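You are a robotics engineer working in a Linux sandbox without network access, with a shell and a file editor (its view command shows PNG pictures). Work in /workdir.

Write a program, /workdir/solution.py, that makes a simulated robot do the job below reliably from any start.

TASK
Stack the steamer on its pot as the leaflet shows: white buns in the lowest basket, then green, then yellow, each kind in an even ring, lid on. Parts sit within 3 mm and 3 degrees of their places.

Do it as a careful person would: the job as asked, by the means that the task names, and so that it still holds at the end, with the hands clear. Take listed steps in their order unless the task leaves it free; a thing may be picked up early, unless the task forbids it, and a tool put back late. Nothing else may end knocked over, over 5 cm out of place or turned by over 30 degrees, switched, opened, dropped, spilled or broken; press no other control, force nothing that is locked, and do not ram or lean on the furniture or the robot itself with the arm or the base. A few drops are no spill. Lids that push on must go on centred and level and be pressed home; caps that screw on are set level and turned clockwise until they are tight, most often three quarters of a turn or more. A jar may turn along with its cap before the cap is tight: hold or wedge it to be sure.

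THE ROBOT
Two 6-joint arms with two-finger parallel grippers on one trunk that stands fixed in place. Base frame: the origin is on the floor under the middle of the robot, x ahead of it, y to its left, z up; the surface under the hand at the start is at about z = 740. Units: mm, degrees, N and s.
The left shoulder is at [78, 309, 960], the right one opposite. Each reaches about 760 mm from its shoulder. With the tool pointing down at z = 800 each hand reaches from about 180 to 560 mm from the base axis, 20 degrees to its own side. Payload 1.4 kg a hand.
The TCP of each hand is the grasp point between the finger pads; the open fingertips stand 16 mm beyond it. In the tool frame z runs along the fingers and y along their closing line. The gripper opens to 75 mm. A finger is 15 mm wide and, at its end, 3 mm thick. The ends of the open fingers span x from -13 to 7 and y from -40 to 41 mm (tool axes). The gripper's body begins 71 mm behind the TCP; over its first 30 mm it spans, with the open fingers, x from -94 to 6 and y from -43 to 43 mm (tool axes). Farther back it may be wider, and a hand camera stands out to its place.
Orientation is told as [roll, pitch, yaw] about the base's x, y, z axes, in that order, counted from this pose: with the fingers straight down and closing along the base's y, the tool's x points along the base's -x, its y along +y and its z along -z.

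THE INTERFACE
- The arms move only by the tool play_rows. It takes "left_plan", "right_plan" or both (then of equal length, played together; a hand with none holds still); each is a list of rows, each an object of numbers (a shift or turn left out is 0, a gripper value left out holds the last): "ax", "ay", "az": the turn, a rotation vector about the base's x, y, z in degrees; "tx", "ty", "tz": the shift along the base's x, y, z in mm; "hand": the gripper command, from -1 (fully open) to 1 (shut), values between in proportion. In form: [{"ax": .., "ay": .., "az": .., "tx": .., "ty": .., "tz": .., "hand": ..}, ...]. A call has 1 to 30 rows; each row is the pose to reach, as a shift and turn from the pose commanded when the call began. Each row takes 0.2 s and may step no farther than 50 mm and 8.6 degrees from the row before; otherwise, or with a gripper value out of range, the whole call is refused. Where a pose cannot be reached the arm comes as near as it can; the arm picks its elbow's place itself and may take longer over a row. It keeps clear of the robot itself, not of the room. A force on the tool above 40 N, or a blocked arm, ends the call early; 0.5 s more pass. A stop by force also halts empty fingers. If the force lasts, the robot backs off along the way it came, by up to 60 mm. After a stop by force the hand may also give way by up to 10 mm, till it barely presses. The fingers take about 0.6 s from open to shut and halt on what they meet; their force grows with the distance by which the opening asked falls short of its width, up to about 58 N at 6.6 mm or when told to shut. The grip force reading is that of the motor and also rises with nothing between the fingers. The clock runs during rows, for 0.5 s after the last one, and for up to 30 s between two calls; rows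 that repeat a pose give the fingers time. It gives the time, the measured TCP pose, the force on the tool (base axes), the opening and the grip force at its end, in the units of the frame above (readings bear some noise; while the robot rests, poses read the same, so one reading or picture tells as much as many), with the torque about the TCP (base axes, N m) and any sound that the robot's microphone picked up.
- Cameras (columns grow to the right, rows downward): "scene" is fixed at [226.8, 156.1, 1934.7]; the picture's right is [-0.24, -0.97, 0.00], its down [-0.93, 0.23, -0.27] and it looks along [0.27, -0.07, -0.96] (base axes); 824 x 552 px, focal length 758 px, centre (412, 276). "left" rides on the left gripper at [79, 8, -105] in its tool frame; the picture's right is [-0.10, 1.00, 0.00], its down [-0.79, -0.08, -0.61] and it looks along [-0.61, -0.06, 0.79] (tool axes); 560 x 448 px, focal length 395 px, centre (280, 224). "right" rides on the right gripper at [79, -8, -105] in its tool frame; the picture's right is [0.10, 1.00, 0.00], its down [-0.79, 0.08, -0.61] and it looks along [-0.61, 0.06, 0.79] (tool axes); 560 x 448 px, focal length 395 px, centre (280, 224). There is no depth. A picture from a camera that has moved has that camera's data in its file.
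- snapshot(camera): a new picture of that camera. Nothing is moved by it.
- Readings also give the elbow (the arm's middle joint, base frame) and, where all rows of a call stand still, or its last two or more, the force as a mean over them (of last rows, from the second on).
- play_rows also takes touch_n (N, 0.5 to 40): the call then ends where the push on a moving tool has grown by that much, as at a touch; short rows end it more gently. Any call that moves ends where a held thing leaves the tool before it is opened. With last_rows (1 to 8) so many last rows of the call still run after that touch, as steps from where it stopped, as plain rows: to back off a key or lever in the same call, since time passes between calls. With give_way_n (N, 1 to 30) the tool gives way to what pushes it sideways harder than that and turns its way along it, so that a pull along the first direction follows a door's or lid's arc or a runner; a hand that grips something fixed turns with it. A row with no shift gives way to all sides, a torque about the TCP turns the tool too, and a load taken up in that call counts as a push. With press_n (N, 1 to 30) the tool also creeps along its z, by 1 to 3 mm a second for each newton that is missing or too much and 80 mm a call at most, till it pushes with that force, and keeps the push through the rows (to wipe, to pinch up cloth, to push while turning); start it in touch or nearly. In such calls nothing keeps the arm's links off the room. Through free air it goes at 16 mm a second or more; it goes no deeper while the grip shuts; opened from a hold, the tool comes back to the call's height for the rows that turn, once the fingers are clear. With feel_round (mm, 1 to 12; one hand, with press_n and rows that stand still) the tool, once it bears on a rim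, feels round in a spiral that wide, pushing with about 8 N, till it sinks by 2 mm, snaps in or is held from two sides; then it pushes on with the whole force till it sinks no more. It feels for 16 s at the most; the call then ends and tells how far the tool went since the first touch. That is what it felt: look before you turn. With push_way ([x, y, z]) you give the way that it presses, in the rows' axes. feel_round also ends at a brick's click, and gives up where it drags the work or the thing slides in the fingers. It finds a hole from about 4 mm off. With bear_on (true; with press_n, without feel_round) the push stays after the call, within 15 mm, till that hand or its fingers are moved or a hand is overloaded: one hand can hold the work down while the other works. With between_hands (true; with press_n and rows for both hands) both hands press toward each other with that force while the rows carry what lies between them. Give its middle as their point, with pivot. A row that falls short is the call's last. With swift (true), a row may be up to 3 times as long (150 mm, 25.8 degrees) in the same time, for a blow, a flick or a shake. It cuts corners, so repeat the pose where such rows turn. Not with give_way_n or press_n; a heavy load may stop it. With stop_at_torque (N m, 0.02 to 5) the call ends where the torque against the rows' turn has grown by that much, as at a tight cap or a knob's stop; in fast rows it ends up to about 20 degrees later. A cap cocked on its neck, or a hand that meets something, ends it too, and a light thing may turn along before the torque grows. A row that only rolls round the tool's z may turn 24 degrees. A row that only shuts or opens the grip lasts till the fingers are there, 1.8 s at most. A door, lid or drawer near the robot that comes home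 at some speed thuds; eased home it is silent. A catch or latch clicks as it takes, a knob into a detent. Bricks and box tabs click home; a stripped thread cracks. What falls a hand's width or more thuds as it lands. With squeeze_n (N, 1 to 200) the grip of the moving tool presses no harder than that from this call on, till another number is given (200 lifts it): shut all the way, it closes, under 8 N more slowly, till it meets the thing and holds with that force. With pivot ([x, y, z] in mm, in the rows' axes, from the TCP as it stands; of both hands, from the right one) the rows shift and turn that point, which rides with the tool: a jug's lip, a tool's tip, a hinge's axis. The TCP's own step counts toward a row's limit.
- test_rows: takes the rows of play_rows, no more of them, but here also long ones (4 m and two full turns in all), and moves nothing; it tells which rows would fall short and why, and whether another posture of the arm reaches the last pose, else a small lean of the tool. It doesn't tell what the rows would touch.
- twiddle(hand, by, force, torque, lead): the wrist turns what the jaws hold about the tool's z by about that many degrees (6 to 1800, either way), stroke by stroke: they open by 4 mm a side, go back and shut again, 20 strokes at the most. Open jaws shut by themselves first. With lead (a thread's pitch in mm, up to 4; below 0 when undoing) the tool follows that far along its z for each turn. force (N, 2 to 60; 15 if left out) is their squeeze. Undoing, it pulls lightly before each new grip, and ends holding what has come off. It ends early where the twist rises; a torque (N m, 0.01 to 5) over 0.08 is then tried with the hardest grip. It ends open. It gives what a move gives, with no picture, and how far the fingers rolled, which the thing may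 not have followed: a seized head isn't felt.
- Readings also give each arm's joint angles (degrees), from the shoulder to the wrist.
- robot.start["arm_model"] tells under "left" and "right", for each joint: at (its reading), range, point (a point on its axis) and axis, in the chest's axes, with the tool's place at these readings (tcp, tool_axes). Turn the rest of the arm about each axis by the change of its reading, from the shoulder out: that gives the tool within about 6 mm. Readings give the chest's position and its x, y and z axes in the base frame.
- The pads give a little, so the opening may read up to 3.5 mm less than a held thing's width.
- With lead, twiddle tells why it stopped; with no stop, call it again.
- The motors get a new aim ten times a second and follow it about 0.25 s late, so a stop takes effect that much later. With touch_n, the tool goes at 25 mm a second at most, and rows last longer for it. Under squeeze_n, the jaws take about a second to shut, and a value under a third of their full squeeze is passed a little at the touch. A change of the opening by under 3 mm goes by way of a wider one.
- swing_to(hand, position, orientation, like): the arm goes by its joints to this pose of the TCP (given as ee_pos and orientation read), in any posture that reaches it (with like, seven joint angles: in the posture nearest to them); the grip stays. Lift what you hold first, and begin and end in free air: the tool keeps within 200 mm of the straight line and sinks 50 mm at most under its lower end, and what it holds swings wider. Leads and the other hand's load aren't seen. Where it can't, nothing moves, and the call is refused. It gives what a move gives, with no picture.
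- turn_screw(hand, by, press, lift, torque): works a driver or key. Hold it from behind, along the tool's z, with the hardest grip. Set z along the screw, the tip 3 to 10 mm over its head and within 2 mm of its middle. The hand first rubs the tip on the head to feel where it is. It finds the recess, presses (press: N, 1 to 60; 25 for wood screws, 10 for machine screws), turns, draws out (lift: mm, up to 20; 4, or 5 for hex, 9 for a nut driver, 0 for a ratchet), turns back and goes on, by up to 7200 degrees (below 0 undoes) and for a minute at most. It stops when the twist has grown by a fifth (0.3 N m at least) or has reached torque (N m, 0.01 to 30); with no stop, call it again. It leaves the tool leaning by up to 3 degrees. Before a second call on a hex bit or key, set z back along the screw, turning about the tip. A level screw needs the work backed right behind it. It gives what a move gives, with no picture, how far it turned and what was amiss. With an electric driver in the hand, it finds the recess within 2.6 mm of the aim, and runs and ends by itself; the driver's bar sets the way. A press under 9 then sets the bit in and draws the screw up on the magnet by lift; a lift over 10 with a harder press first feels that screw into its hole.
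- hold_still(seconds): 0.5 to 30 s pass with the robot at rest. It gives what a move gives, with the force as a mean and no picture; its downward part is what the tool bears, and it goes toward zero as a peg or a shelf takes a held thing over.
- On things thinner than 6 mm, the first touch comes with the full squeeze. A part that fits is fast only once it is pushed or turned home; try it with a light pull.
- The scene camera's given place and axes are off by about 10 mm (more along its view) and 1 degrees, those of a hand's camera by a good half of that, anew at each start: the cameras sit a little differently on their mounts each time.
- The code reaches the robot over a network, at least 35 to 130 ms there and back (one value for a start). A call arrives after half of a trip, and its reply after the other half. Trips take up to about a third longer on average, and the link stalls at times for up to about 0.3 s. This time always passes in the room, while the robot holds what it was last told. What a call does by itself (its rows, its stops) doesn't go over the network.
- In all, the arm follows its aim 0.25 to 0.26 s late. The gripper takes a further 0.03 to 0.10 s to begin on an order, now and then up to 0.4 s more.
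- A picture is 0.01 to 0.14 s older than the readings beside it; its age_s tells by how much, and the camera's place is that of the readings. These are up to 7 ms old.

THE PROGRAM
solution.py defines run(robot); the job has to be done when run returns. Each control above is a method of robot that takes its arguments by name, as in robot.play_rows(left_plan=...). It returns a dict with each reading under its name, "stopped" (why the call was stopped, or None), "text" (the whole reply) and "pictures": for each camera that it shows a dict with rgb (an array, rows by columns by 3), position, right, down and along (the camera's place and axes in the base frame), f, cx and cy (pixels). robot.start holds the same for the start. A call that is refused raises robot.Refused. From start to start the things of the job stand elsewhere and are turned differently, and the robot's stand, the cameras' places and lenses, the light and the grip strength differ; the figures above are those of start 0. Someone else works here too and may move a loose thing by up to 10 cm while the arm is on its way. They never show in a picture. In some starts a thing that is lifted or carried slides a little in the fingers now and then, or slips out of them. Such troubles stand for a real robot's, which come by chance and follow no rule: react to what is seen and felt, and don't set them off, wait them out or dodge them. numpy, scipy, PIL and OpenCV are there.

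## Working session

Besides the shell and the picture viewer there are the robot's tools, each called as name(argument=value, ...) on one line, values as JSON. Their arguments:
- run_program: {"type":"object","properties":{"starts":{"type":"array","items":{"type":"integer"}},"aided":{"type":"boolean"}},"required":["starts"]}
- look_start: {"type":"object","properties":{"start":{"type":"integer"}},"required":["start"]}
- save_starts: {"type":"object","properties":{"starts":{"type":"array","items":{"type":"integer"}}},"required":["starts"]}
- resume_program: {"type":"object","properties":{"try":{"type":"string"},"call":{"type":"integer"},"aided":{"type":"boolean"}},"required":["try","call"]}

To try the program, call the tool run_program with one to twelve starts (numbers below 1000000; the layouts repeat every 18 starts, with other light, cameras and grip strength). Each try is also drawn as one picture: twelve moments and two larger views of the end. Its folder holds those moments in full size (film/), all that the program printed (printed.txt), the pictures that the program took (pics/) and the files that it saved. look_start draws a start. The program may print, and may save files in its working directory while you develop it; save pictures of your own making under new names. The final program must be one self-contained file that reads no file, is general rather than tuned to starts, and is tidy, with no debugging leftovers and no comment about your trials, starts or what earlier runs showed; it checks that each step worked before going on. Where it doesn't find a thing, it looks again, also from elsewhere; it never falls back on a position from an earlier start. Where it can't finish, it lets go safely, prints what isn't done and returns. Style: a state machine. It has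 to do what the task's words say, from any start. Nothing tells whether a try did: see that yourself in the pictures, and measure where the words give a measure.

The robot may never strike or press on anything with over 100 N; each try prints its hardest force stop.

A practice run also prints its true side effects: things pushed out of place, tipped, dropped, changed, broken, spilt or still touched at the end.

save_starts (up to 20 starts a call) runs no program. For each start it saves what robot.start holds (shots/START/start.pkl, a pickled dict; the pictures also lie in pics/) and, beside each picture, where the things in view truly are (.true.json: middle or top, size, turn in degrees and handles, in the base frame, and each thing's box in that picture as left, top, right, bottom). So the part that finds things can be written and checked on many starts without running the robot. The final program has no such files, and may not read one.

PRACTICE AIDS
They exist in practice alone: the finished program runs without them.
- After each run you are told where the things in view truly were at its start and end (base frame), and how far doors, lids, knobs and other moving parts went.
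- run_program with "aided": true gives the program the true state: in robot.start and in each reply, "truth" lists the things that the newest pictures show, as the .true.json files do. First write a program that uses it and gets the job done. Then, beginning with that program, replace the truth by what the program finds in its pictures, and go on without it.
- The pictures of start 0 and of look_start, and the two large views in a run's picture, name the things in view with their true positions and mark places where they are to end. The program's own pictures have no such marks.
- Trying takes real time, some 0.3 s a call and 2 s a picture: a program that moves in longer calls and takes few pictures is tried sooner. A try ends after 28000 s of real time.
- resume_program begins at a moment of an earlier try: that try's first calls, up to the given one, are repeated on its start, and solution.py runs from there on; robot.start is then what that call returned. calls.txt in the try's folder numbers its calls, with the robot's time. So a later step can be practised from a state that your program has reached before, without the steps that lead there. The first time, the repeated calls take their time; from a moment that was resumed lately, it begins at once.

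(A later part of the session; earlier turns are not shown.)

```bash
cd /workdir; cat dev/src/e_hand.py dev/src/g_plan.py
```

```text
# ---------------------------------------------------------------- the hands

class Trouble(Exception):
    """A step did not go as planned."""


def finger_points(width):
    """Points on the outside of both fingers, in the tool's frame."""
    z = np.array([16, 11, 5, -2, -9, -15, -21, -27, -33, -39, -46, -58.0])
    near = np.interp(-z, [-16, 11, 46, 58], [2.6, 7.5, 21.5, 24])
    far = np.interp(-z, [-16, 29, 35, 45], [-8, -45, -55, -81])
    rows = [np.c_[6 + share * (far - 6), width / 2 + near + share * (1.2 - 0.45 * near), z]
            for share in (0, 0.33, 0.66, 1)]
    half = np.vstack(rows + [np.c_[far, np.full(len(z), width / 2), z][:8]])
    return np.vstack([half, half * [1, -1, 1]])


def rim_points(radius, height, count=24):
    return radius * heading(np.arange(count) * 360.0 / count) + height * UP


def silhouette(kind):
    """Points whose hull is a part, about its middle."""
    if kind in OUTLINES:
        return np.vstack([rim_points(radius, height - BUN_MIDDLE, 12) for radius, height in OUTLINES[kind][::2]])
    points = np.vstack([rim_points(BASKET_RIM[1], height) for height in (0, FOOT - MIDDLES[kind])]
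                       + [rim_points(BASKET_RIM[0], -MIDDLES[kind])])
    return np.vstack([points, rim_points(24, LID_HEIGHT - LID_EDGE, 8)]) if kind == "lid" else points


class Hold:
    """A part in a hand: its middle and its axes in the tool's frame."""

    def __init__(self, kind, middle, axes):
        self.kind, self.middle, self.axes = kind, middle, axes
        self.cov = axes @ np.diag([2.0, 2.0, 0.7]) ** 2 @ axes.T

    def points(self):
        return self.middle + silhouette(self.kind) @ self.axes.T

    def measure(self, view):
        """Updates the hold from a view posed in the tool's frame; returns whether the part showed."""
        return self._measure_bun(view) if self.kind in OUTLINES else self._measure_round(view)

    def _measure_bun(self, view):
        fit = fit_bun(view, self.kind, self.middle, self.axes[:, 2], 4.0)
        dbg('  hold', self.kind, self.middle.round(1), 'fit', fit.origin.round(1), round(fit.support, 2), round(fit.seen, 2))  #DBG
        if fit.support < 0.5 or fit.seen < 0.25:
            return False
        sight, change = fit.origin - view.position, fit.origin - self.middle
        noise = (np.linalg.inv(fit.information[:3, :3] + 1e-3 * np.eye(3)) + np.outer(sight, sight) * 0.01 ** 2
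                 + 0.04 * np.eye(3))
        if change @ np.linalg.solve(self.cov + noise, change) > 12:
            self.cov = self.cov + np.diag([25.0, 1.0, 25.0])
        gain = self.cov @ np.linalg.inv(self.cov + noise)
        self.middle, self.cov = self.middle + gain @ change, self.cov - gain @ self.cov + 0.1 * np.eye(3)
        return True

    def _measure_round(self, view):
        fit = fit_held(view, self.kind, self.middle, self.axes[:, 2])
        if fit.support < 0.6:
            fit = max([fit] + [fit_held(view, self.kind, self.middle + [x, 0, z], about(1, swung) @ self.axes[:, 2])
                               for x in (-6, 0, 6) for z in (-4, 2, 8) for swung in (-7, 0, 7)],
                      key=lambda other: other.support)
        dbg('  hold', self.kind, self.middle.round(1), 'fit', fit.origin.round(1), 'tilt', np.degrees(fit.axis - self.axes[:, 2]).round(1), round(fit.support, 2), round(fit.seen, 2))  #DBG
        if fit.support < 0.5:
            return False
        level = tilt_to(fit.axis)
        yaw, before = YAW_FINDERS[self.kind](view, fit), bearing(self.axes[:, 0] @ level)
        dbg('  hold yaw', None if yaw is None else round(wrap(yaw - before, 180), 1))  #DBG
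        self.middle = fit.origin
        self.axes = level @ about(2, before + (0 if yaw is None else wrap(yaw - before, 180)))
        return True


class Hand:
    """One arm with its gripper and its camera."""

    def __init__(self, robot, name, belief):
        start = robot.start
        self.robot, self.name, self.hold, self.greys = robot, name, None, []
        self.kinematics = Kinematics(start["arm_model"][name], np.array(start["chest position"]))
        self._note(start)
        self.commanded = self.read
        self.model = ArmModel(self.kinematics, belief, self.angles)
        view = View(start["pictures"][name])
        self.given_mount = (view.position - self.read[0]) @ self.read[1], self.read[1].T @ view.axes
        self.mount, self.mount_support = self.given_mount, 0.0
        self.calibrate(start["pictures"][name])

    def _note(self, reply):
        orientation = Rotation.from_euler("xyz", reply[self.name + "_orientation"], degrees=True)
        self.read = np.array(reply[self.name + "_ee_pos"]), orientation.as_matrix() @ TOOL_DOWN
        self.width = reply[self.name + "_gripper_width"]

    @property
    def angles(self):
        return self.kinematics.angles(*self.read)[0]

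    @property
    def pose(self):
        return self.model.tool(self.angles)

    def calibrate(self, picture):
        """Learns the table's grey and, from the fingers, how the camera sits."""
        view = View(picture)
        self.greys.append(view.grey)
        if self.mount_support < 0.9:
            view.position, view.axes = self.given_mount
            position, axes, support = fit_mount(view, self.width)
            if support > max(self.mount_support, 0.5):
                self.mount, self.mount_support = (position, axes), support

    def view(self, calibrating=False):
        """A new picture, with the hand masked out."""
        picture = self.robot.snapshot(camera=self.name)["pictures"][self.name]
        if calibrating:
            self.calibrate(picture)
        view = View(picture, np.median(self.greys, axis=0))
        axes = view.axes @ self.given_mount[1].T
        self.read = view.position - axes @ self.given_mount[0], axes
        self.model.arrive(self.angles)
        view.position, view.axes = self.mount
        view.hide(*hand_hulls(self.width))
        self.aim(view)
        return view

    def camera(self, angles, errors=None):
        position, axes = self.model.tool(angles, errors)
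        return position + axes @ self.mount[0], axes @ self.mount[1]

    def aim(self, view):
        view.position, view.axes = self.camera(self.angles)

    def take_hold(self, thing):
        """Notes how a thing lies in the fingers that have just shut on it."""
        position, axes = self.pose
        middle = (thing.middle - position) @ axes
        own = axes.T @ tilt_to(thing.axis) @ about(2, thing.yaw)
        middle[1] = {"basket": np.sign(middle[1]) * (BASKET_RIM[1] - 3.2),
                     "lid": (LID_EDGE - LID_BAR) * own[1, 2]}.get(thing.kind, 0.0)
        self.hold = Hold(thing.kind, middle, own)

    def holds(self):
        return self.width > (20 if self.hold.kind in OUTLINES else 1.5)

    def see_hold(self, view):
        """Measures the held part in a view and masks it out; returns whether it showed."""
        view.position, view.axes = self.mount
        shown = self.hold.measure(view)
        view.hide(self.hold.points())
        self.aim(view)
        return shown

    def body(self, angles, widths, hold=None):
        """Balls that cover the hand at these openings, the forearm and a held part."""
        camera = self.mount[0] - 8 * self.mount[1][:, 2]
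        balls = [(x, y, -86, 16) for x in (-9, -44, -79) for y in (-34, 0, 34)]
        balls += [(-44, 0, -125, 40), (-44, 0, -166, 48), (*camera, 13), (*camera - [28, 0, 0], 8)]
        points = np.vstack([finger_points(width) for width in np.ravel(widths)] + ([hold.points()] if hold else []))
        balls = np.vstack([np.pad(points, ((0, 0), (0, 1))), balls])
        links, axes = self.model.links(angles)
        forearm = links[..., 2:3, :] + np.array([[0], [0.3], [0.6]]) * (links[..., 1:2, :] - links[..., 2:3, :])
        points = links[..., 4:, :] + balls[:, :3] @ np.swapaxes(axes, -1, -2)
        return np.concatenate([points, forearm], -2), np.r_[balls[:, 3], 50, 45, 45]

    def play(self, positions, axes, **options):
        """Plays poses as the arm reads them; returns False where the call was cut short."""
        for first in range(0, len(positions), 30):
            part = slice(first, first + 30)
            shifts = np.c_[positions[part] - self.commanded[0], rotvec_of(axes[part] @ self.commanded[1].T)]
            rows = [dict(zip(("tx", "ty", "tz", "ax", "ay", "az"), row)) for row in shifts.tolist()]
            reply = self.robot.play_rows(**{self.name + "_plan": rows}, **options)
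            self._note(reply)
            self.commanded = positions[part][-1], axes[part][-1]
            if reply["stopped"] or "out of reach" in reply["text"] or self.lag() > 25:
                dbg('CUT', self.name, reply["stopped"], reply["text"][:300], self.lag())  #DBG
                self.commanded = self.read
                return False
        return True

    def lag(self):
        return np.linalg.norm(self.commanded[0] - self.read[0])

    def follow(self, path):
        """Moves along a list of joint readings, gently at both ends."""
        points, axes = self.kinematics.chain(path)
        turns = np.linalg.norm(rotvec_of(axes[1:] @ np.swapaxes(axes[:-1], 1, 2)), axis=1)
        steps = np.maximum(np.linalg.norm(np.diff(points[:, -1], axis=0), axis=1) / 36, turns / 7.5)
        length = np.r_[0, np.cumsum(steps + 1e-6)]
        speeds = np.ones(int(length[-1]) + 3)
        speeds[[0, 1, -2, -1]] *= 0.4, 0.8, 0.7, 0.3
        marks = np.r_[np.cumsum(speeds) / speeds.sum(), 1] * length[-1]
        points, axes = self.kinematics.chain(np.stack([np.interp(marks, length, joint) for joint in path.T], -1))
        return self.play(points[:, -1], axes)

    def slide(self, position, axes, step=15.0, gain=1.0, **options):
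        """Moves the tool straight by what separates it from a true pose."""
        points, goal = self.kinematics.chain(self.model.solve(position, axes)[0])
        shift, twist = gain * (points[-1] - self.read[0]), gain * rotvec_of(goal @ self.read[1].T)
        count = int(max(np.linalg.norm(shift) / step, np.linalg.norm(twist) / 4)) + 1
        shares = np.arange(1, count + 1)[:, None] / count
        played = self.play(self.commanded[0] + shares * shift, turn(shares * twist) @ self.commanded[1], **options)
        dbg('  slide', np.round(shift, 1), np.round(twist, 1), 'err', np.round(self.pose[0] - position, 1), 'lag', np.round(self.commanded[0] - self.read[0], 1))  #DBG
        return played

    def settle(self, position, axes, across=0.6, up=1.0, tries=6, point=np.zeros(3)):
        """Corrects the arm's friction till a point of the tool is in place; returns what is left."""
        for attempt in range(tries):
            self.slide(position, axes, gain=0.75 if attempt else 1.0)
            now = self.pose
            error = now[0] + now[1] @ point - position - axes @ point
            if (np.hypot(*error[:2]) < across and abs(error[2]) < up) or self.lag() > 12:
                break
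        return error

    def grip(self, width, **options):
        row = {"hand": float(np.clip(1 - width / 37.5, -1, 1))}
        self._note(self.robot.play_rows(**{self.name + "_plan": [row]}, **options))


# ---------------------------------------------------------------- planning

YAWS = np.arange(0, 360, 6.0)[:, None]
OPEN_TO_TAKE = {"white": 50.0, "green": 50.0, "yellow": 48.0, "basket": 22.0, "lid": 30.0}
OPEN_TO_LEAVE = {"white": 40.0, "green": 40.0, "yellow": 40.0, "basket": 22.0, "lid": 30.0}
GRIPPED = {"white": 33.0, "green": 33.0, "yellow": 31.0, "basket": 6.0, "lid": 8.0}
SQUEEZE = {"white": 10, "green": 10, "yellow": 10, "basket": 40, "lid": 40}


def grips(kind, yaw):
    """Ways to hold an upright part, by tool heading and variant: TCP from its middle, tool axes, awkwardness."""
    if kind == "lid":
        lean, roll = (grid.ravel() for grid in np.meshgrid(np.arange(-15, 31, 5.0), np.arange(-40, 41, 5.0)))
        axes = tool_axes(yaw + np.array([[90.0], [-90.0]]), lean, roll)
        return (LID_BAR - LID_EDGE) * UP - axes @ [-2.5, 0, 7], axes, 0.03 * abs(lean) + 0.03 * abs(roll)
    if kind == "basket":
        lean, side = (grid.ravel() for grid in np.meshgrid(np.arange(10, 36, 5.0), [1, -1]))
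        axes = tool_axes(YAWS, lean)
        depth = 22.0
        pad_middle = depth * (np.tan(np.radians(39.5 - lean)) - np.tan(np.radians(lean))) / 2
        offsets = (np.mean(BASKET_RIM) * side[:, None] * axes[..., 1] - depth * UP - axes @ [-1, 0, 16]
                   - pad_middle[:, None] * heading(YAWS))
        return offsets, axes, 0.06 * abs(lean - 20)
    rolls = [0.0] if kind == "yellow" else [0.0, -7, 7]
    lean, roll = (grid.ravel() for grid in np.meshgrid(np.r_[-10:46:5, 48:59:2.5], rolls))
    axes = tool_axes(YAWS, lean, roll)
    offsets = (WAISTS[kind] - BUN_MIDDLE) * UP - axes @ [0, 0, 10.5]
    lowest = (axes[..., 2, :] @ finger_points(OPEN_TO_TAKE[kind]).T).min(-1) + offsets[..., 2] + BUN_MIDDLE
    offsets[..., 2] += np.maximum(2.8 - lowest, 0)
    return offsets, axes, 0.02 * abs(lean - 10) + 0.15 * abs(roll)


def rate(world, hand, positions, axes, widths, rise, without):
    """Merit and clearance of tool poses that are reached from straight above."""
    angles, ease = hand.model.solve(positions, axes)
    ease = np.minimum(ease, hand.model.solve(positions + rise * UP, axes)[1])
    clear = np.full(ease.shape, -99.0)
    reached = ease > 1
    if reached.any():
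        clear[reached] = world.clearance(*hand.body(angles[reached], widths), without)
    merit = -6 * np.exp(-clear / 2.5) - 3 * np.exp(-np.maximum(ease, 0) / 8) - 0.004 * abs(angles[..., 5])
    return merit, clear


def rise_at(world, kind, point):
    """How far above its place a part is brought before it is lowered."""
    if kind not in OUTLINES:
        return 26.0
    return BASKET_DEPTH + 10 if world.in_stack(point) else 40.0


def opening_at(world, kind, point):
    return OPEN_TO_LEAVE[kind] + 2 if kind in OUTLINES and world.in_stack(point) else OPEN_TO_TAKE[kind]


def plan_grip(world, hand, thing, middle, goal, goal_yaw, least):
    """The best grip on a thing at middle from which it can be set down at goal: (TCP from middle, axes) or None."""
    kind = thing.kind
    offsets, axes, awkward = grips(kind, thing.yaw)
    tilt = tilt_to(thing.axis)
    taking, clear = rate(world, hand, middle + offsets @ tilt.T, tilt @ axes,
                         (opening_at(world, kind, middle), GRIPPED[kind]), rise_at(world, kind, middle), thing)
    taking[clear < least] = -np.inf
    for failed in thing.failed_grips:
        taking -= 5 * (np.einsum("...ij,ij", tilt @ axes, failed) > 2.7)
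    if np.isinf(taking).all():
        return None
    leaving = []
    for spin in [0] if goal_yaw is None else goal_yaw - thing.yaw + np.array([0, 180]):
        spun = about(2, spin)
        merit, clear = rate(world, hand, goal + offsets @ spun.T + UP, spun @ axes, OPEN_TO_LEAVE[kind],
                            rise_at(world, kind, goal), thing)
        leaving.append(np.where(clear < least, -np.inf, merit))
    total = taking + (leaving[0].max(0) if goal_yaw is None else np.maximum(*leaving)) - awkward
    best = np.unravel_index(np.argmax(total), total.shape)
    return None if np.isinf(total[best]) else (tilt @ offsets[best], tilt @ axes[best])


def plan_set_down(world, hand, goal, goal_yaw):
    """The best heading at which to set the held part down at goal, or None."""
    hold = hand.hold
    yaws = np.arange(0, 360, 3.0) if goal_yaw is None else goal_yaw + np.array([0, 180.0])
    axes = about(2, yaws) @ hold.axes.T
    merit, clear = rate(world, hand, goal + UP - axes @ hold.middle, axes, OPEN_TO_LEAVE[hold.kind],
                        rise_at(world, hold.kind, goal), None)
    merit -= 0.002 * np.linalg.norm(rotvec_of(axes @ hand.pose[1].T), axis=1)
    best = np.argmax(merit)
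    dbg('  set-down yaw', yaws[best], 'clear', clear[best].round(1), 'tool', tool_text(axes[best]))  #DBG
    return yaws[best] if clear[best] > -2 else None


def viewpoint(world, hand, point, distance, slant=0.0):
    """Readings at which a point shows clear of the fingers, from about that distance and slant, or None."""
    yaw, lean, roll, away = (grid.ravel() for grid in np.meshgrid(
        np.arange(0, 360, 10.0), np.arange(-15, 41, 7.0), [0, -12, 12.0], distance * np.array([0.9, 1, 1.15])))
    axes = tool_axes(yaw, lean, roll)
    aside = -0.3 * np.sign(hand.hold.middle[1]) if hand.hold and hand.hold.kind == "basket" else 0.0
    sight = axes @ hand.mount[1] @ unit(np.array([aside, -0.29, 1]))
    angles, ease = hand.model.solve(point - away[:, None] * sight - axes @ hand.mount[0], axes)
    merit = (-abs(np.degrees(np.arccos(-sight[:, 2])) - slant) / 10 - 4 * abs(away / distance - 1)
             - abs(angles - hand.angles).sum(1) / 150 - 9 * world.hidden(point - away[:, None] * sight, point))
    order = np.flatnonzero(ease > 5)[np.argsort(-merit[ease > 5])][:300]
    if len(order):
        order = order[world.clearance(*hand.body(angles[order], 75.0, hand.hold)) > 20]
    return angles[order[0]] if len(order) else None


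def peep(world, hand, view, position, axes, up):
    """Readings beside and above a tool pose from which much of the stack's rim shows past the held part, or None."""
    shifts = np.array([far * heading(way) + (up + more) * UP for far in np.arange(0, 201 + up, 15.0)
                       for way in np.arange(0, 360, 20.0) for more in (0, 30, 60)])
    rim = world.top.middle + rim_points(BASKET_RIM[1], 0)
    now = hand.pose
    shown = view.sees(now[0] + (rim - position - shifts[:, None]) @ axes @ now[1].T).mean(1)
    angles, ease = hand.model.solve(position + shifts, np.broadcast_to(axes, (len(shifts), 3, 3)))
    merit = np.minimum(shown, 0.8 if up else 0.55) - np.linalg.norm(shifts, axis=1) / 500
    order = np.flatnonzero((ease > 0.5) & (shown > 0.35))
    order = order[np.argsort(-merit[order])][:60]
    if len(order):
        order = order[world.clearance(*hand.body(angles[order], hand.width, hand.hold)) > 12]
    if len(order): dbg('  peep', shifts[order[0]].round(), shown[order[0]])  #DBG
    return angles[order[0]] if len(order) else None


def column(hand, angles, top, pull):
    """Readings that raise the tool to a height; it draws in where the reach ends and leans where a joint does."""
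    position, axes = hand.model.tool(angles)
    heights = np.linspace(position[2], top, int((top - position[2]) / 25) + 2)[1:]
    inward = unit((hand.kinematics.base - position) * [1, 1, 0])
    stops = position * [1, 1, 0] + heights[:, None, None] * UP + np.arange(0, 300, 8.0)[:, None] * inward
    options = hand.model.solve(stops, axes)[0]
    first = np.argmax(options[..., 2] > ELBOW_RANGE[0], axis=1)
    raised = [*options[np.arange(len(heights)), first], options[-1, first[-1]:][:pull // 8 + 1][-1]]
    return [angles, *np.clip(raised, *hand.kinematics.limits.T)]


def route(world, hand, goal):
    """A path of readings up, across and down that keeps clear of the things."""
    start = hand.angles
    lowest = max(hand.model.tool(angles)[0][2] for angles in (start, goal))
    best, best_score = None, -np.inf
    for rise, pull in [(rise, pull) for rise in (0, 25, 55, 90, 130, 180, 240) for pull in (0, 100)]:
        up, down = (column(hand, angles, lowest + rise, pull) for angles in (start, goal))
        stops = np.array(up + down[::-1])
        path = np.vstack([np.linspace(a, b, int(abs(b - a).max() / 1.5) + 2)[:-1]
                          for a, b in zip(stops, stops[1:])] + [goal])
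        clear = world.clearance(*hand.body(path, hand.width, hand.hold))
        gone = np.r_[0, np.cumsum(np.linalg.norm(np.diff(hand.model.tool(path)[0], axis=0), axis=1))]
        wanted = np.minimum(22, np.minimum(clear[0] + 0.25 * gone, clear[-1] + 0.25 * (gone[-1] - gone)) - 2)
        score = (clear - wanted).min()
        if score > best_score:
            best, best_score = path, score
        if score >= 0:
            break
    if best_score < 0: dbg('  route score', best_score)  #DBG
    return best if best_score > -14 else None
```

```bash
cd /workdir; cat dev/src/f_world.py
```

```text
# ---------------------------------------------------------------- the things on the table

class Thing:
    """A part whose middle (for the round parts, that of the top edge) and heading the belief tracks."""

    def __init__(self, belief, kind, middle):
        self.belief, self.kind, self.axis, self.failed_grips = belief, kind, UP, []
        self.indices = belief.add(np.r_[middle, 0], [100, 100, 30, 500])

    @property
    def middle(self):
        return self.belief.mean[self.indices[:3]]

    @property
    def yaw(self):
        return self.belief.mean[self.indices[3]]

    @property
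    def yaw_spread(self):
        return np.sqrt(self.belief.cov[self.indices[3], self.indices[3]])

    def apart(self, point):
        return np.linalg.norm((self.middle - point)[..., :2], axis=-1)

    def suppose(self, middle, yaw):
        """Takes in where a hand has just left it."""
        self.belief.correct(self.indices, lambda values: values - np.r_[middle, yaw], np.diag([4, 4, 3, 6.0]) ** 2)

    def stands_at(self, z, spread):
        """Takes in the height of the surface under it; returns whether that agrees with the pictures."""
        return self.belief.correct(self.indices[2:3], lambda values: values - z - MIDDLES[self.kind],
                                   np.eye(1) * spread ** 2, 12) < 12


class Sighting:
    """A fit in its camera's own frame, so that it stays true while the belief changes."""

    def __init__(self, hand, view, kind, fit, yaw=None):
        self.hand, self.angles, self.kind = hand, hand.angles, kind
        self.place, self.axis = (fit.origin - view.position) @ view.axes, fit.axis @ view.axes
        self.heading = None if yaw is None else heading(yaw) @ view.axes
        plain = self.place[2] < 330 and unit(view.position - fit.origin)[2] > 0.65
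        self.heading_noise = np.eye(1) * (0.3 if plain else 4.0) ** 2
        size = 3 if kind in OUTLINES else 6
        frame = np.kron(np.eye(size // 3), view.axes)
        known = fit.information[:size, :size] + np.diag([1e-3, 1e-3, 1e-3, 1, 1, 1][:size])
        self.noise = frame.T @ np.linalg.inv(known) @ frame + np.diag(([0.04] * 3 + [3e-6] * 3)[:size])
        self.noise[:3, :3] += np.outer(self.place, self.place) * (0.008 if kind in OUTLINES else 0.002) ** 2

    @property
    def middle(self):
        position, axes = self.hand.camera(self.angles)
        return position + axes @ self.place

    @property
    def upward(self):
        return self.hand.camera(self.angles)[1] @ self.axis

    def correct(self, thing, gate=25.0):
        """Corrects the belief by this sighting of a thing, unless the two disagree."""
        level = len(self.noise) == 6 and thing.axis[2] == 1
        size = 6 if level else 3

        def misfit(values):
            position, axes = self.hand.camera(self.angles, values[:, :-4])
            shift = np.einsum("ni,nij->nj", values[:, -4:-1] - position, axes) - self.place
            return np.c_[shift, np.cross(self.axis, axes[:, 2])] if level else shift

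        def misturn(values):
            way = self.hand.camera(self.angles, values[:, :-4])[1] @ self.heading
            turned = np.degrees(np.arctan2(way[:, 1], way[:, 0])) - values[:, -1]
            return (wrap(turned[0], 180) + wrap(turned - turned[0], 180))[:, None]

        indices = np.r_[self.hand.model.indices, thing.indices]
        surprise = thing.belief.correct(indices, misfit, self.noise[:size, :size], gate)
        if surprise > gate:
            dbg('   surprise', thing.kind, np.round(thing.middle, 1), np.round(self.middle - thing.middle, 1), round(surprise), np.round(self.upward, 3))  #DBG
            return False
        if self.heading is not None and thing.belief.correct(indices, misturn, self.heading_noise, 20) > 20:
            dbg('   turned', thing.kind, thing.yaw, misturn(thing.belief.mean[indices][None]))  #DBG
            thing.belief.loosen(thing.indices[3:], 20.0)
            thing.belief.correct(indices, misturn, self.heading_noise)
        return True


def outside(beyond, above):
    """Distance from a solid, given how far beside it and how far above it a point is."""
    return np.hypot(np.maximum(beyond, 0), np.maximum(above, 0)) + np.minimum(np.maximum(beyond, above), 0)


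class World:
    """What is known of the table: trays, loose things, and the top part of the stack."""

    CELL = 4.0
    CELLS = np.stack(np.broadcast_arrays(np.arange(100, 900, CELL)[None], np.arange(-720, 860, CELL)[:, None],
                                         TABLE_Z + TRAY_HEIGHT / 2), -1)

    def __init__(self):
        self.belief = Belief()
        self.things, self.trays = [], []
        self.top, self.layers = None, 0
        self.table = np.zeros(self.CELLS.shape[:2])

    def of_kind(self, kind):
        return [thing for thing in self.things if thing.kind == kind and thing is not self.top]

    def places(self, kind):
        return [thing.middle for thing in self.of_kind(kind)]

    def add(self, kind, middle):
        self.things.append(Thing(self.belief, kind, middle))
        return self.things[-1]

    def in_stack(self, point):
        return self.top is not None and self.top.apart(point) < BASKET_RIM[0]

    def shortfall(self, kind):
        """How many parts of a kind that are not covered yet have no known place."""
        counts = {bun: count for bun, count, _ in LAYERS[max(self.layers - 1, 0):]}
        counts.update(pot=self.top is None, basket=len(LAYERS) - self.layers, lid=self.layers <= len(LAYERS))
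        return max(counts.get(kind, 0), 0) - len(self.of_kind(kind))

    def missing(self):
        return [kind for kind in MIDDLES if self.shortfall(kind) > 0]

    def pile_on(self, thing):
        """Makes a part the top of the stack and forgets what it covers."""
        self.things = [other for other in self.things if other is thing or not self.in_stack(other.middle)]
        self.top, self.layers = thing, self.layers + 1

    @contextmanager
    def leaving_out(self, thing):
        """Has the pictures not matched with a thing that may be covered."""
        self.things.remove(thing)
        try:
            yield
        finally:
            self.things.append(thing)

    # -- surfaces

    def map_surfaces(self, views):
        """Finds the trays and the bare table in several views."""
        tray, table, weight = np.zeros((3,) + self.table.shape)
        for view in views:
            light, red, yellow = np.moveaxis(view.sample(view.colours, view.project(self.CELLS)), -1, 0)
            sure = view.sees(self.CELLS) * (np.linalg.norm(self.CELLS - view.position, axis=-1) / 400) ** -4
            tray += sure * ((red < -0.09) & (abs(yellow) < 0.2))
            table += sure * ((abs(red) < 0.07) & (abs(yellow) < 0.12) & (light > -0.7))
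            weight += sure
        self.table = table / (weight + 0.02)
        votes = ((tray - table) / (weight + 0.02)).astype(np.float32)
        side, pivot = int(TRAY_SIDE / self.CELL), (votes.shape[1] / 2, votes.shape[0] / 2)
        self.trays = []
        while len(self.trays) < 2:
            options = []
            for yaw in np.arange(-45, 45, 1.0):
                back = cv2.getRotationMatrix2D(pivot, -yaw, 1.0)
                back[:, 2] -= back[:, :2] @ [100, 0]
                turned = cv2.warpAffine(votes, back, (votes.shape[1] + 200, votes.shape[0]),
                                        flags=cv2.INTER_LINEAR | cv2.WARP_INVERSE_MAP)
                _, best, _, at = cv2.minMaxLoc(cv2.blur(turned, (side, side)))
                options.append((best, yaw, back @ np.r_[at, 1]))
            best, yaw, at = max(options, key=lambda option: option[0])
            if best < 0.08:
                break
            self.trays.append((self.CELLS[0, 0] + np.r_[at * self.CELL, 0], about(2, yaw)))
            votes[self.beyond_tray(self.CELLS, self.trays[-1]) < 15] = -1

    @staticmethod
    def beyond_tray(points, tray):
        return abs((points - tray[0]) @ tray[1][:, :2]).max(-1) - TRAY_SIDE / 2

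    def surface(self, point):
        """The height of what a thing stands on at a place, and how sure that is."""
        if self.in_stack(point):
            return self.top.middle[2] - BASKET_DEPTH, 0.6
        beyond = min((self.beyond_tray(point, tray) for tray in self.trays), default=0.0)
        if abs(beyond) < 8:
            return TABLE_Z + TRAY_FLOOR / 2, 2.5
        return TABLE_Z + TRAY_FLOOR * (beyond < 0), 0.5

    def bare(self, point, radius):
        """Whether a part of some radius can stand at a place on the table or on a tray."""
        beyond = min((self.beyond_tray(point, tray) for tray in self.trays), default=np.inf)
        near = np.linalg.norm((self.CELLS - point)[..., :2], axis=-1) < radius + 23
        return beyond < -radius - 22 or (beyond > radius + 15 and self.table[near].mean() > 0.7)

    def solids(self, without):
        """Upright rings and discs as (centre, inner radius, outer radius, top, rounding)."""
        for thing in self.things:
            middle = thing.middle
            if thing is without:
                continue
            if thing.kind == "yellow" or (thing.kind in OUTLINES and thing.axis[2] < 1):
                yield middle, -99, 11, middle[2] + 11, 5
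            elif thing.kind in OUTLINES:
                yield middle, -99, 0, middle[2] - 2.5, 16.8
            elif thing.kind == "basket":
                yield middle, *BASKET_RIM, middle[2], 0
            elif thing.kind == "lid":
                yield middle, -99, BASKET_RIM[1], middle[2] + 4, 0
                yield middle, -99, 24, middle[2] + LID_HEIGHT - LID_EDGE, 0
            if thing.kind == "pot" or thing is self.top:
                yield middle, *POT_RIM, TABLE_Z + POT_HEIGHT, 0
                for side in (-12, 12, 168, 192):
                    yield middle + 92 * heading(thing.yaw + side), -99, 18, TABLE_Z + POT_HEIGHT - POT_HANDLE_DROP, 5

    def clearance(self, points, radii, without=None):
        """The least distance of each set of balls from the things; flat surfaces count as twice as far."""
        trunk = outside(points[..., 0] - TRUNK_FRONT, abs(points[..., 1]) - TRUNK_SIDE) - radii
        gaps = np.minimum(trunk, 2 * (points[..., 2] - TABLE_Z - radii))
        low, high = (bound(points.reshape(-1, 3), axis=0) for bound in (np.min, np.max))
        for tray in self.trays:
            beyond = self.beyond_tray(points, tray)
            floor = 2 * (outside(beyond, points[..., 2] - TABLE_Z - TRAY_FLOOR) - radii)
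            rim = outside(abs(beyond + 4) - 5, points[..., 2] - TABLE_Z - TRAY_HEIGHT) - radii
            gaps = np.minimum(gaps, np.minimum(floor, rim))
        for centre, inner, outer, top, rounding in self.solids(without):
            if np.all(abs(np.clip(centre, low, high) - centre)[:2] < outer + 60) and low[2] < top + 80:
                radius = np.hypot(points[..., 0] - centre[0], points[..., 1] - centre[1])
                beyond = np.maximum(inner - radius, radius - outer)
                gaps = np.minimum(gaps, outside(beyond, points[..., 2] - top) - rounding - radii)
        return gaps.min(-1)

    # -- seeing

    def hidden(self, eyes, points):
        """Whether the stack stands between eyes and points beside it."""
        if self.top is None:
            return np.zeros(np.broadcast(eyes, points).shape[:-1], bool)
        line = points + np.linspace(0, 1, 30)[:, None, None] * (eyes - points)
        blocked = (self.top.apart(line) < POT_RIM[1] + 10) & (line[..., 2] < self.top.middle[2])
        return blocked.any(0) & (self.top.apart(points) > POT_RIM[1] + 10)

    def shows(self, view, points):
        """Whether a view would show buns at these points well."""
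        whole = view.sees(points[:, None] + rim_points(25, 0, 6)).all(1)
        return whole & (np.linalg.norm(points - view.position, axis=1) < 450) & ~self.hidden(view.position, points)

    def see(self, hand, view, wide=False):
        """Updates the belief from a view; returns the things that it shows."""
        sightings = []
        for thing in self.things:
            if thing.kind in RIMS and view.sees(thing.middle + rim_points(BASKET_RIM[1], 0)).mean() > 0.3:
                sightings += self._sight_known(hand, view, thing)
        if wide:
            sightings += self._sight_others(hand, view, sightings)
        seen = self._take_in(view, sightings)
        hand.aim(view)

        def in_the_open(point):
            return (130 < point[0] < 800 and np.linalg.norm(point - view.position) < 650
                    and all(thing.apart(point) > 70 for thing in self.things if thing.kind in RIMS))

        seen += self._take_in(view, [Sighting(hand, view, kind, fit) for kind in OUTLINES for fit in find_buns(
            view, kind, TABLE_Z + TRAY_FLOOR / 2, in_the_open, self.places(kind))])
        hand.aim(view)
        return seen

    def see_inside(self, hand, view, kind):
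        """Updates the buns of a kind in the top basket; returns those that the view shows."""
        view.keep(self.top.middle + rim_points(BASKET_RIM[0] + 1, 0, 48))
        fits = find_buns(view, kind, self.top.middle[2] - BASKET_DEPTH, self.in_stack, self.places(kind), 0.1, 0.4)
        return self._take_in(view, [Sighting(hand, view, kind, fit) for fit in fits])

    @staticmethod
    def _rim(view, kind, middle, axis, least_seen):
        fit = fit_rim(view, RIMS[kind], middle, axis, 14.0)
        if fit.seen < least_seen or fit.support < 0.74:
            return None
        rim = circle(view, fit, np.mean(RIMS[kind]))[0]
        yellow = np.median(view.sample(view.colours, view.project(rim))[view.sees(rim), 2])
        return fit if (yellow < 0.11) == (kind == "pot") else None

    def _sight_known(self, hand, view, thing):
        fit = self._rim(view, thing.kind, thing.middle, thing.axis, 0.28)
        if fit is None or abs(fit.origin[2] - thing.middle[2]) > 20:
            return []
        return [Sighting(hand, view, thing.kind, fit, YAW_FINDERS[thing.kind](view, fit))]

    def _sight_others(self, hand, view, known):
        """Searches the whole view for the stack's top, for baskets and for the lid."""
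        top = (self.top.kind, self.top.middle[2]) if self.top else ("pot", TABLE_Z + POT_HEIGHT)
        found = []
        for kind, z in [top] + [(kind, TABLE_Z + TRAY_FLOOR / 2 + MIDDLES[kind]) for kind in ("basket", "lid")]:
            spots = islice(rim_spots(view, RIMS[kind], z, view.on_plane(np.array([280, 150.0]), z), 280), 40)
            for spot in islice((spot for spot in spots if all(
                    np.linalg.norm((spot - other.middle)[:2]) > 100 for other in known + found)), 5):
                fit = self._rim(view, kind, spot, UP, 0.5)
                if fit and abs(fit.origin[2] - z) < 35 and (kind == "lid") == (weave_yaw(view, fit) is not None):
                    found.append(Sighting(hand, view, kind, fit, YAW_FINDERS[kind](view, fit)))
        return found

    def _take_in(self, view, sightings):
        """Matches sightings with known things, the nearest first; the others are moved or new things."""
        seen, doubtful = [], []

        def nearest(sighting):
            middle = sighting.middle
            return min(((np.linalg.norm((thing.middle - middle) * [1, 1, 2]), index)
                        for index, thing in enumerate(self.things)
                        if thing.kind == sighting.kind and thing not in seen), default=(np.inf, 0))

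        while sightings:
            sighting = min(sightings, key=nearest)
            sightings.remove(sighting)
            distance, index = nearest(sighting)
            if distance < 60 and sighting.correct(self.things[index]):
                seen.append(self.things[index])
            else:
                doubtful.append(sighting)
        for sighting in doubtful:
            distance, index = nearest(sighting)
            thing = self.things[index] if distance < 110 else None
            known = thing and (thing.kind in RIMS or distance < 24
                               or (self.shortfall(thing.kind) <= 0 and view.sees(thing.middle[None]).all()
                                   and self.in_stack(thing.middle) == self.in_stack(sighting.middle)))
            if known:
                dbg('   moved', thing.kind, thing.middle.round(1), sighting.middle.round(1))  #DBG
                if thing is self.top and distance > 4:
                    self.things = [other for other in self.things if other is thing or not self.in_stack(other.middle)]
                self.belief.loosen(thing.indices, [30, 30, 0 if thing is self.top else 5, distance])
            else:
                thing = self.add(sighting.kind, sighting.middle)
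            if self._place(thing, sighting) or known:
                seen.append(thing)
            else:
                self.things.remove(thing)
        return seen

    def _place(self, thing, sighting):
        """Sets a new or moved thing by a sighting; returns whether such a thing can be there."""
        tilted = sighting.upward[2] < np.cos(np.radians(1.5)) and self.trays and thing.kind in ("basket", "lid")
        thing.axis = sighting.upward if tilted and thing is not self.top else UP
        if not sighting.correct(thing):
            return False
        if thing.kind == "pot":
            return thing.stands_at(TABLE_Z, 0.3)
        if thing.axis[2] < 1 or (thing.kind in RIMS and self.in_stack(thing.middle)):
            return True
        return thing.stands_at(*self.surface(thing.middle))
```

```bash
cd /workdir; sed -n 1,260p dev/src/h_job.py
```

```text
# ---------------------------------------------------------------- the job

PARKING = {"left": (22.0, 280.0, 1000.0, 5.0), "right": (-22.0, 280.0, 1000.0, 5.0)}
SURVEY = ((-22, 210, 1000, -3), (-22, 370, 990, 22), (24, 300, 1000, 10), (24, 380, 990, 27), (36, 220, 1000, -3))
REACH = 760.0
# A place is first held to the narrower tolerance, and to the wider one after some tries.
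BUN_TOLERANCE, CENTRE_TOLERANCE, YAW_TOLERANCE = (2.2, 2.7), (1.7, 2.5), (1.5, 2.4)
MOST_SETBACKS, MOST_TAKES = 25, 65


def widened(tolerance, retries):
    return np.interp(retries, (0, 3), tolerance)


class Goal:
    """Where a part is to go: a place that follows the stack, or a fixed one on the table."""

    def __init__(self, kind, offset, base=None, yaw=None):
        self.kind, self.offset, self.base, self.turned = kind, np.array(offset, float), base, yaw

    @property
    def middle(self):
        return self.offset if self.base is None else self.base.middle + about(2, self.base.yaw) @ self.offset

    @property
    def yaw(self):
        return None if self.turned is None else self.base.yaw + self.turned


class Job:
    """The state machine. Each state is a method that returns the next one."""

    def __init__(self, robot):
        self.world, self.refusal = World(), robot.Refused
        self.hands = {name: Hand(robot, name, self.world.belief) for name in HANDS}
        self.hand = self.hands["left"]
        self.thing = self.goal = self.grip = self.yaw = self.last_view = self.lost_at = self.last_trouble = None
        self.setbacks, self.takes, self.bun_retries, self.seat_retries, self.sought = 0, 0, 0, 0, []
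        self.stack_sighted, self.stack_lost = False, False
        # Both are (x, y, heading) in the frame of the stack's top part.
        self.pot_in_top, self.aim_off = np.zeros(3), np.zeros(3)

    def run(self):
        state = self.survey
        while state:
            dbg('STATE', state.__name__)  #DBG
            try:
                state = state()
            except (Trouble, self.refusal, ValueError) as trouble:
                dbg('TROUBLE', trouble, '' if isinstance(trouble, Trouble) else __import__('traceback').format_exc())  #DBG
                self.setbacks, self.last_trouble = self.setbacks + 1, trouble
                state = self.recover if self.setbacks <= MOST_SETBACKS + 3 else self.give_up

    # -- moving and looking

    def use(self, name):
        """Makes a hand the working one, with the other out of its way."""
        if self.hand.name != name:
            self.park()
            self.hand = self.hands[name]

    def posture(self, swing, radius, z, lean):
        position = self.hand.kinematics.base * [1, 1, 0] + radius * heading(swing) + z * UP
        return self.hand.kinematics.angles(position, tool_axes(swing, lean))[0]

    def park(self):
        self.travel(self.posture(*PARKING[self.hand.name]))

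    def travel(self, angles):
        path = None if angles is None else route(self.world, self.hand, angles)
        if path is None:
            raise Trouble("no clear way for the arm")
        if not self.hand.follow(path):
            raise Trouble("the arm was stopped on its way")

    def travel_to(self, position, axes):
        self.travel(self.hand.model.solve(position, axes)[0])

    def view(self):
        """A picture of the working hand, in which what it holds is measured and masked."""
        view = self.last_view = self.hand.view()
        dbg_view(self, view)  #DBG
        if self.hand.hold:
            if not self.hand.holds():
                raise Trouble("the part slipped out")
            self.hand.see_hold(view)
        return view

    def look(self, wide=False, inside=False):
        """Takes a picture with the working hand; returns the things that it shows."""
        hand, world, view = self.hand, self.world, self.view()
        seen = world.see(hand, view, wide)
        if inside and 0 < world.layers <= len(LAYERS) and world.top in seen:
            seen += world.see_inside(hand, view, LAYERS[world.layers - 1][0])
        dbg_seen(self, view, seen)  #DBG
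        return seen

    def look_at(self, point, distance, slant, **options):
        self.travel(viewpoint(self.world, self.hand, point, distance, slant))
        return self.look(**options)

    def lower(self, position, axes, stages, **tolerances):
        """Comes down in stages, correcting the way at each, and settles."""
        for height in stages:
            self.hand.slide(position + height * UP, axes)
        return self.hand.settle(position, axes, **tolerances)

    def placing(self, shift, tilt=np.eye(3)):
        """The tool's pose at which the held part is at its goal, but for a shift and a tilt about its base."""
        hold, goal = self.hand.hold, self.goal
        yaw = self.yaw
        if goal.yaw is not None:
            yaw += wrap(goal.yaw - yaw, 180) + self.aim_off[2]
            shift = shift + about(2, goal.base.yaw) @ np.r_[self.aim_off[:2], 0]
        axes = tilt @ about(2, yaw) @ hold.axes.T
        return goal.middle + shift + MIDDLES[hold.kind] * (tilt @ UP - UP) - axes @ hold.middle, axes

    # -- what is to be done next

    def slots(self, share=0.5):
        """The places of the top basket's buns, that share of the way from its own frame to the pot's."""
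        top = self.world.top
        kind, count, radius = LAYERS[self.world.layers - 1]
        x, y, turned = share * self.pot_in_top
        far = turned - 180 * round(top.yaw / 180)
        return [Goal(kind, radius * heading(far + 360 * k / count) + [x, y, BUN_MIDDLE - BASKET_DEPTH], top)
                for k in range(count)]

    def next_goal(self):
        """The first place that is not filled yet and the things that may fill it."""
        world = self.world
        if world.layers:
            slots = self.slots()
            buns = world.of_kind(slots[0].kind)
            ends = np.array([[slot.middle for slot in self.slots(share)] for share in (0, 1)])
            misses = np.reshape([bun.apart(ends).max(0) for bun in buns], (-1, len(slots)))
            filling = misses < widened(BUN_TOLERANCE, self.bun_retries)
            astray = [bun for bun, fills in zip(buns, filling) if not fills.any()]
            inside = [bun for bun in astray if world.in_stack(bun.middle)]
            empty = [slot for slot, filled in zip(slots, filling.T) if not filled.any()]
            if inside and empty:
                return min(empty, key=lambda slot: inside[0].apart(slot.middle)), inside[:1]
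            if empty:
                shoulder = self.hands["left"].kinematics.base
                return min(empty, key=lambda slot: np.linalg.norm(slot.middle - shoulder)), astray
        kind = "basket" if world.layers < len(LAYERS) else "lid"
        offset = np.r_[np.clip(self.pot_in_top[:2], -0.8, 0.8), MIDDLES[kind] - FOOT]
        goal = Goal(kind, offset, world.top, 0.75 * self.pot_in_top[2])
        return goal, [thing for thing in world.of_kind(kind) if world.in_stack(thing.middle)] or world.of_kind(kind)

    def free_places(self, kind, near, without=None):
        """Places on the table or a tray with room for a part, the best for the left hand first."""
        world, radius = self.world, 17 if kind in OUTLINES else BASKET_RIM[1]
        spots = world.CELLS[::4, ::4].reshape(-1, 3)
        reach = np.linalg.norm((spots - self.hands["left"].kinematics.base)[:, :2], axis=1)
        room = np.min([other.apart(spots) - (17 if other.kind in OUTLINES else 110 if other is world.top else 72)
                       for other in world.things if other is not without], axis=0) - radius
        cost = abs(reach - 430) / 50 + np.linalg.norm(spots - near, axis=1) / 300 - np.minimum(room, 65) / 20
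        places = []
        for spot in spots[room > 12][np.argsort(cost[room > 12])][:500]:
            if len(places) < 14 and all(np.hypot(*(spot - other)[:2]) > 30 for other in places):
                if world.bare(spot, radius):
                    places.append(np.r_[spot[:2], world.surface(spot)[0] + MIDDLES[kind]])
        return places

    def relay(self, thing, goal, least):
        """A hand, a grip and a free place from where the left hand can take the thing on."""
        for place in self.free_places(thing.kind, thing.middle, thing):
            for hand in sorted(self.hands.values(), key=lambda hand: thing.apart(hand.kinematics.base)):
                grip = plan_grip(self.world, hand, thing, thing.middle, place, None, least)
                if grip and plan_grip(self.world, self.hands["left"], thing, place, goal.middle, goal.yaw, least):
                    return hand.name, grip, Goal(thing.kind, place)
        return None

    # -- states

    def survey(self):
        """Looks over the table with both hands."""
        world, views = self.world, []
        for name in reversed(HANDS):
            self.hand = self.hands[name]
            self.park()
        for name, side in zip(HANDS, (-1, 1)):
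            self.use(name)
            for swing, *rest in SURVEY if name == "left" else SURVEY[::-1]:
                self.travel(self.posture(side * swing, *rest))
                view = self.hand.view(calibrating=True)
                dbg_view(self, view)  #DBG
                seen = world.see(self.hand, view, wide=True)
                dbg_seen(self, view, seen)  #DBG
                views.append((self.hand, self.hand.angles, view))
        for hand, angles, view in views:
            view.position, view.axes = hand.camera(angles)
        world.map_surfaces([view for _, _, view in views])
        for thing in world.things:
            if thing.kind != "pot":
                thing.stands_at(*world.surface(thing.middle))
        dbg_world(self)  #DBG
        return self.choose

    def measure_pot(self):
        """Takes the pot's place and the line of its handles from near by."""
        self.use("left")
        pot = self.world.of_kind("pot")[0]
        for slant in (28, 36, 20, 44):
            seen = self.look_at(pot.middle - 45 * heading(wrap(pot.yaw, 180)), 240, slant, wide=slant == 20)
            if pot in seen and pot.yaw_spread < 1 and slant != 28:
                self.world.top = pot
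                dbg_hook(self)  #DBG
                return self.choose
        self.world.things.remove(pot)
        raise Trouble("the pot and its handles do not show")

    def choose(self):
        """Picks the next part, the hand and the grip."""
        world, left = self.world, self.hands["left"]
        if self.setbacks > MOST_SETBACKS or self.takes > MOST_TAKES:
            return self.give_up
        if self.stack_lost:
            return self.find_stack
        if set(world.missing()) - set(self.sought):
            return self.search
        if world.top is None and world.of_kind("pot"):
            return self.measure_pot
        if world.top and world.top.kind == "lid":
            return self.finish
        goal, things = self.next_goal() if world.top else (None, [])
        things.sort(key=lambda thing: thing.apart(left.kinematics.base) * (-1 if thing.kind in OUTLINES else 1))
        for least in (2.5, 1.0, -0.5):
            for thing in things:
                grip = plan_grip(world, left, thing, thing.middle, goal.middle, goal.yaw, least)
                if grip:
                    return self._chosen(thing, "left", grip, goal)
            for thing in things[::-1]:
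                relay = None if world.in_stack(thing.middle) else self.relay(thing, goal, least)
                if relay:
                    return self._chosen(thing, *relay)
        world.things = [thing for thing in world.things if thing not in things]
        self.sought = []
        raise Trouble("the next part is not found or cannot be gripped")

    def _chosen(self, thing, name, grip, goal):
        self.use(name)
        self.thing, self.grip, self.goal = thing, grip, goal
        self.takes += 1
        self.bun_retries += thing.kind in OUTLINES and self.world.in_stack(thing.middle)
        dbg('CHOSEN', name, thing.kind, thing.middle.round(1), 'tool', tool_text(grip[1]), 'goal', goal.middle.round(1), goal.yaw)  #DBG
        return self.take

    def take(self):
        """Looks at the chosen part from just above it, grips it and lifts it."""
        hand, world, thing, (offset, axes) = self.hand, self.world, self.thing, self.grip
        kind, planned, planned_yaw = thing.kind, thing.middle, thing.yaw
        rise = rise_at(world, kind, planned) + (0 if kind in OUTLINES else 20)
        thing.failed_grips.append(axes)
        hand.grip(opening_at(world, kind, planned))
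        self.travel_to(planned + offset + rise * UP, axes)
        if thing not in self.look(inside=world.in_stack(planned)):
```

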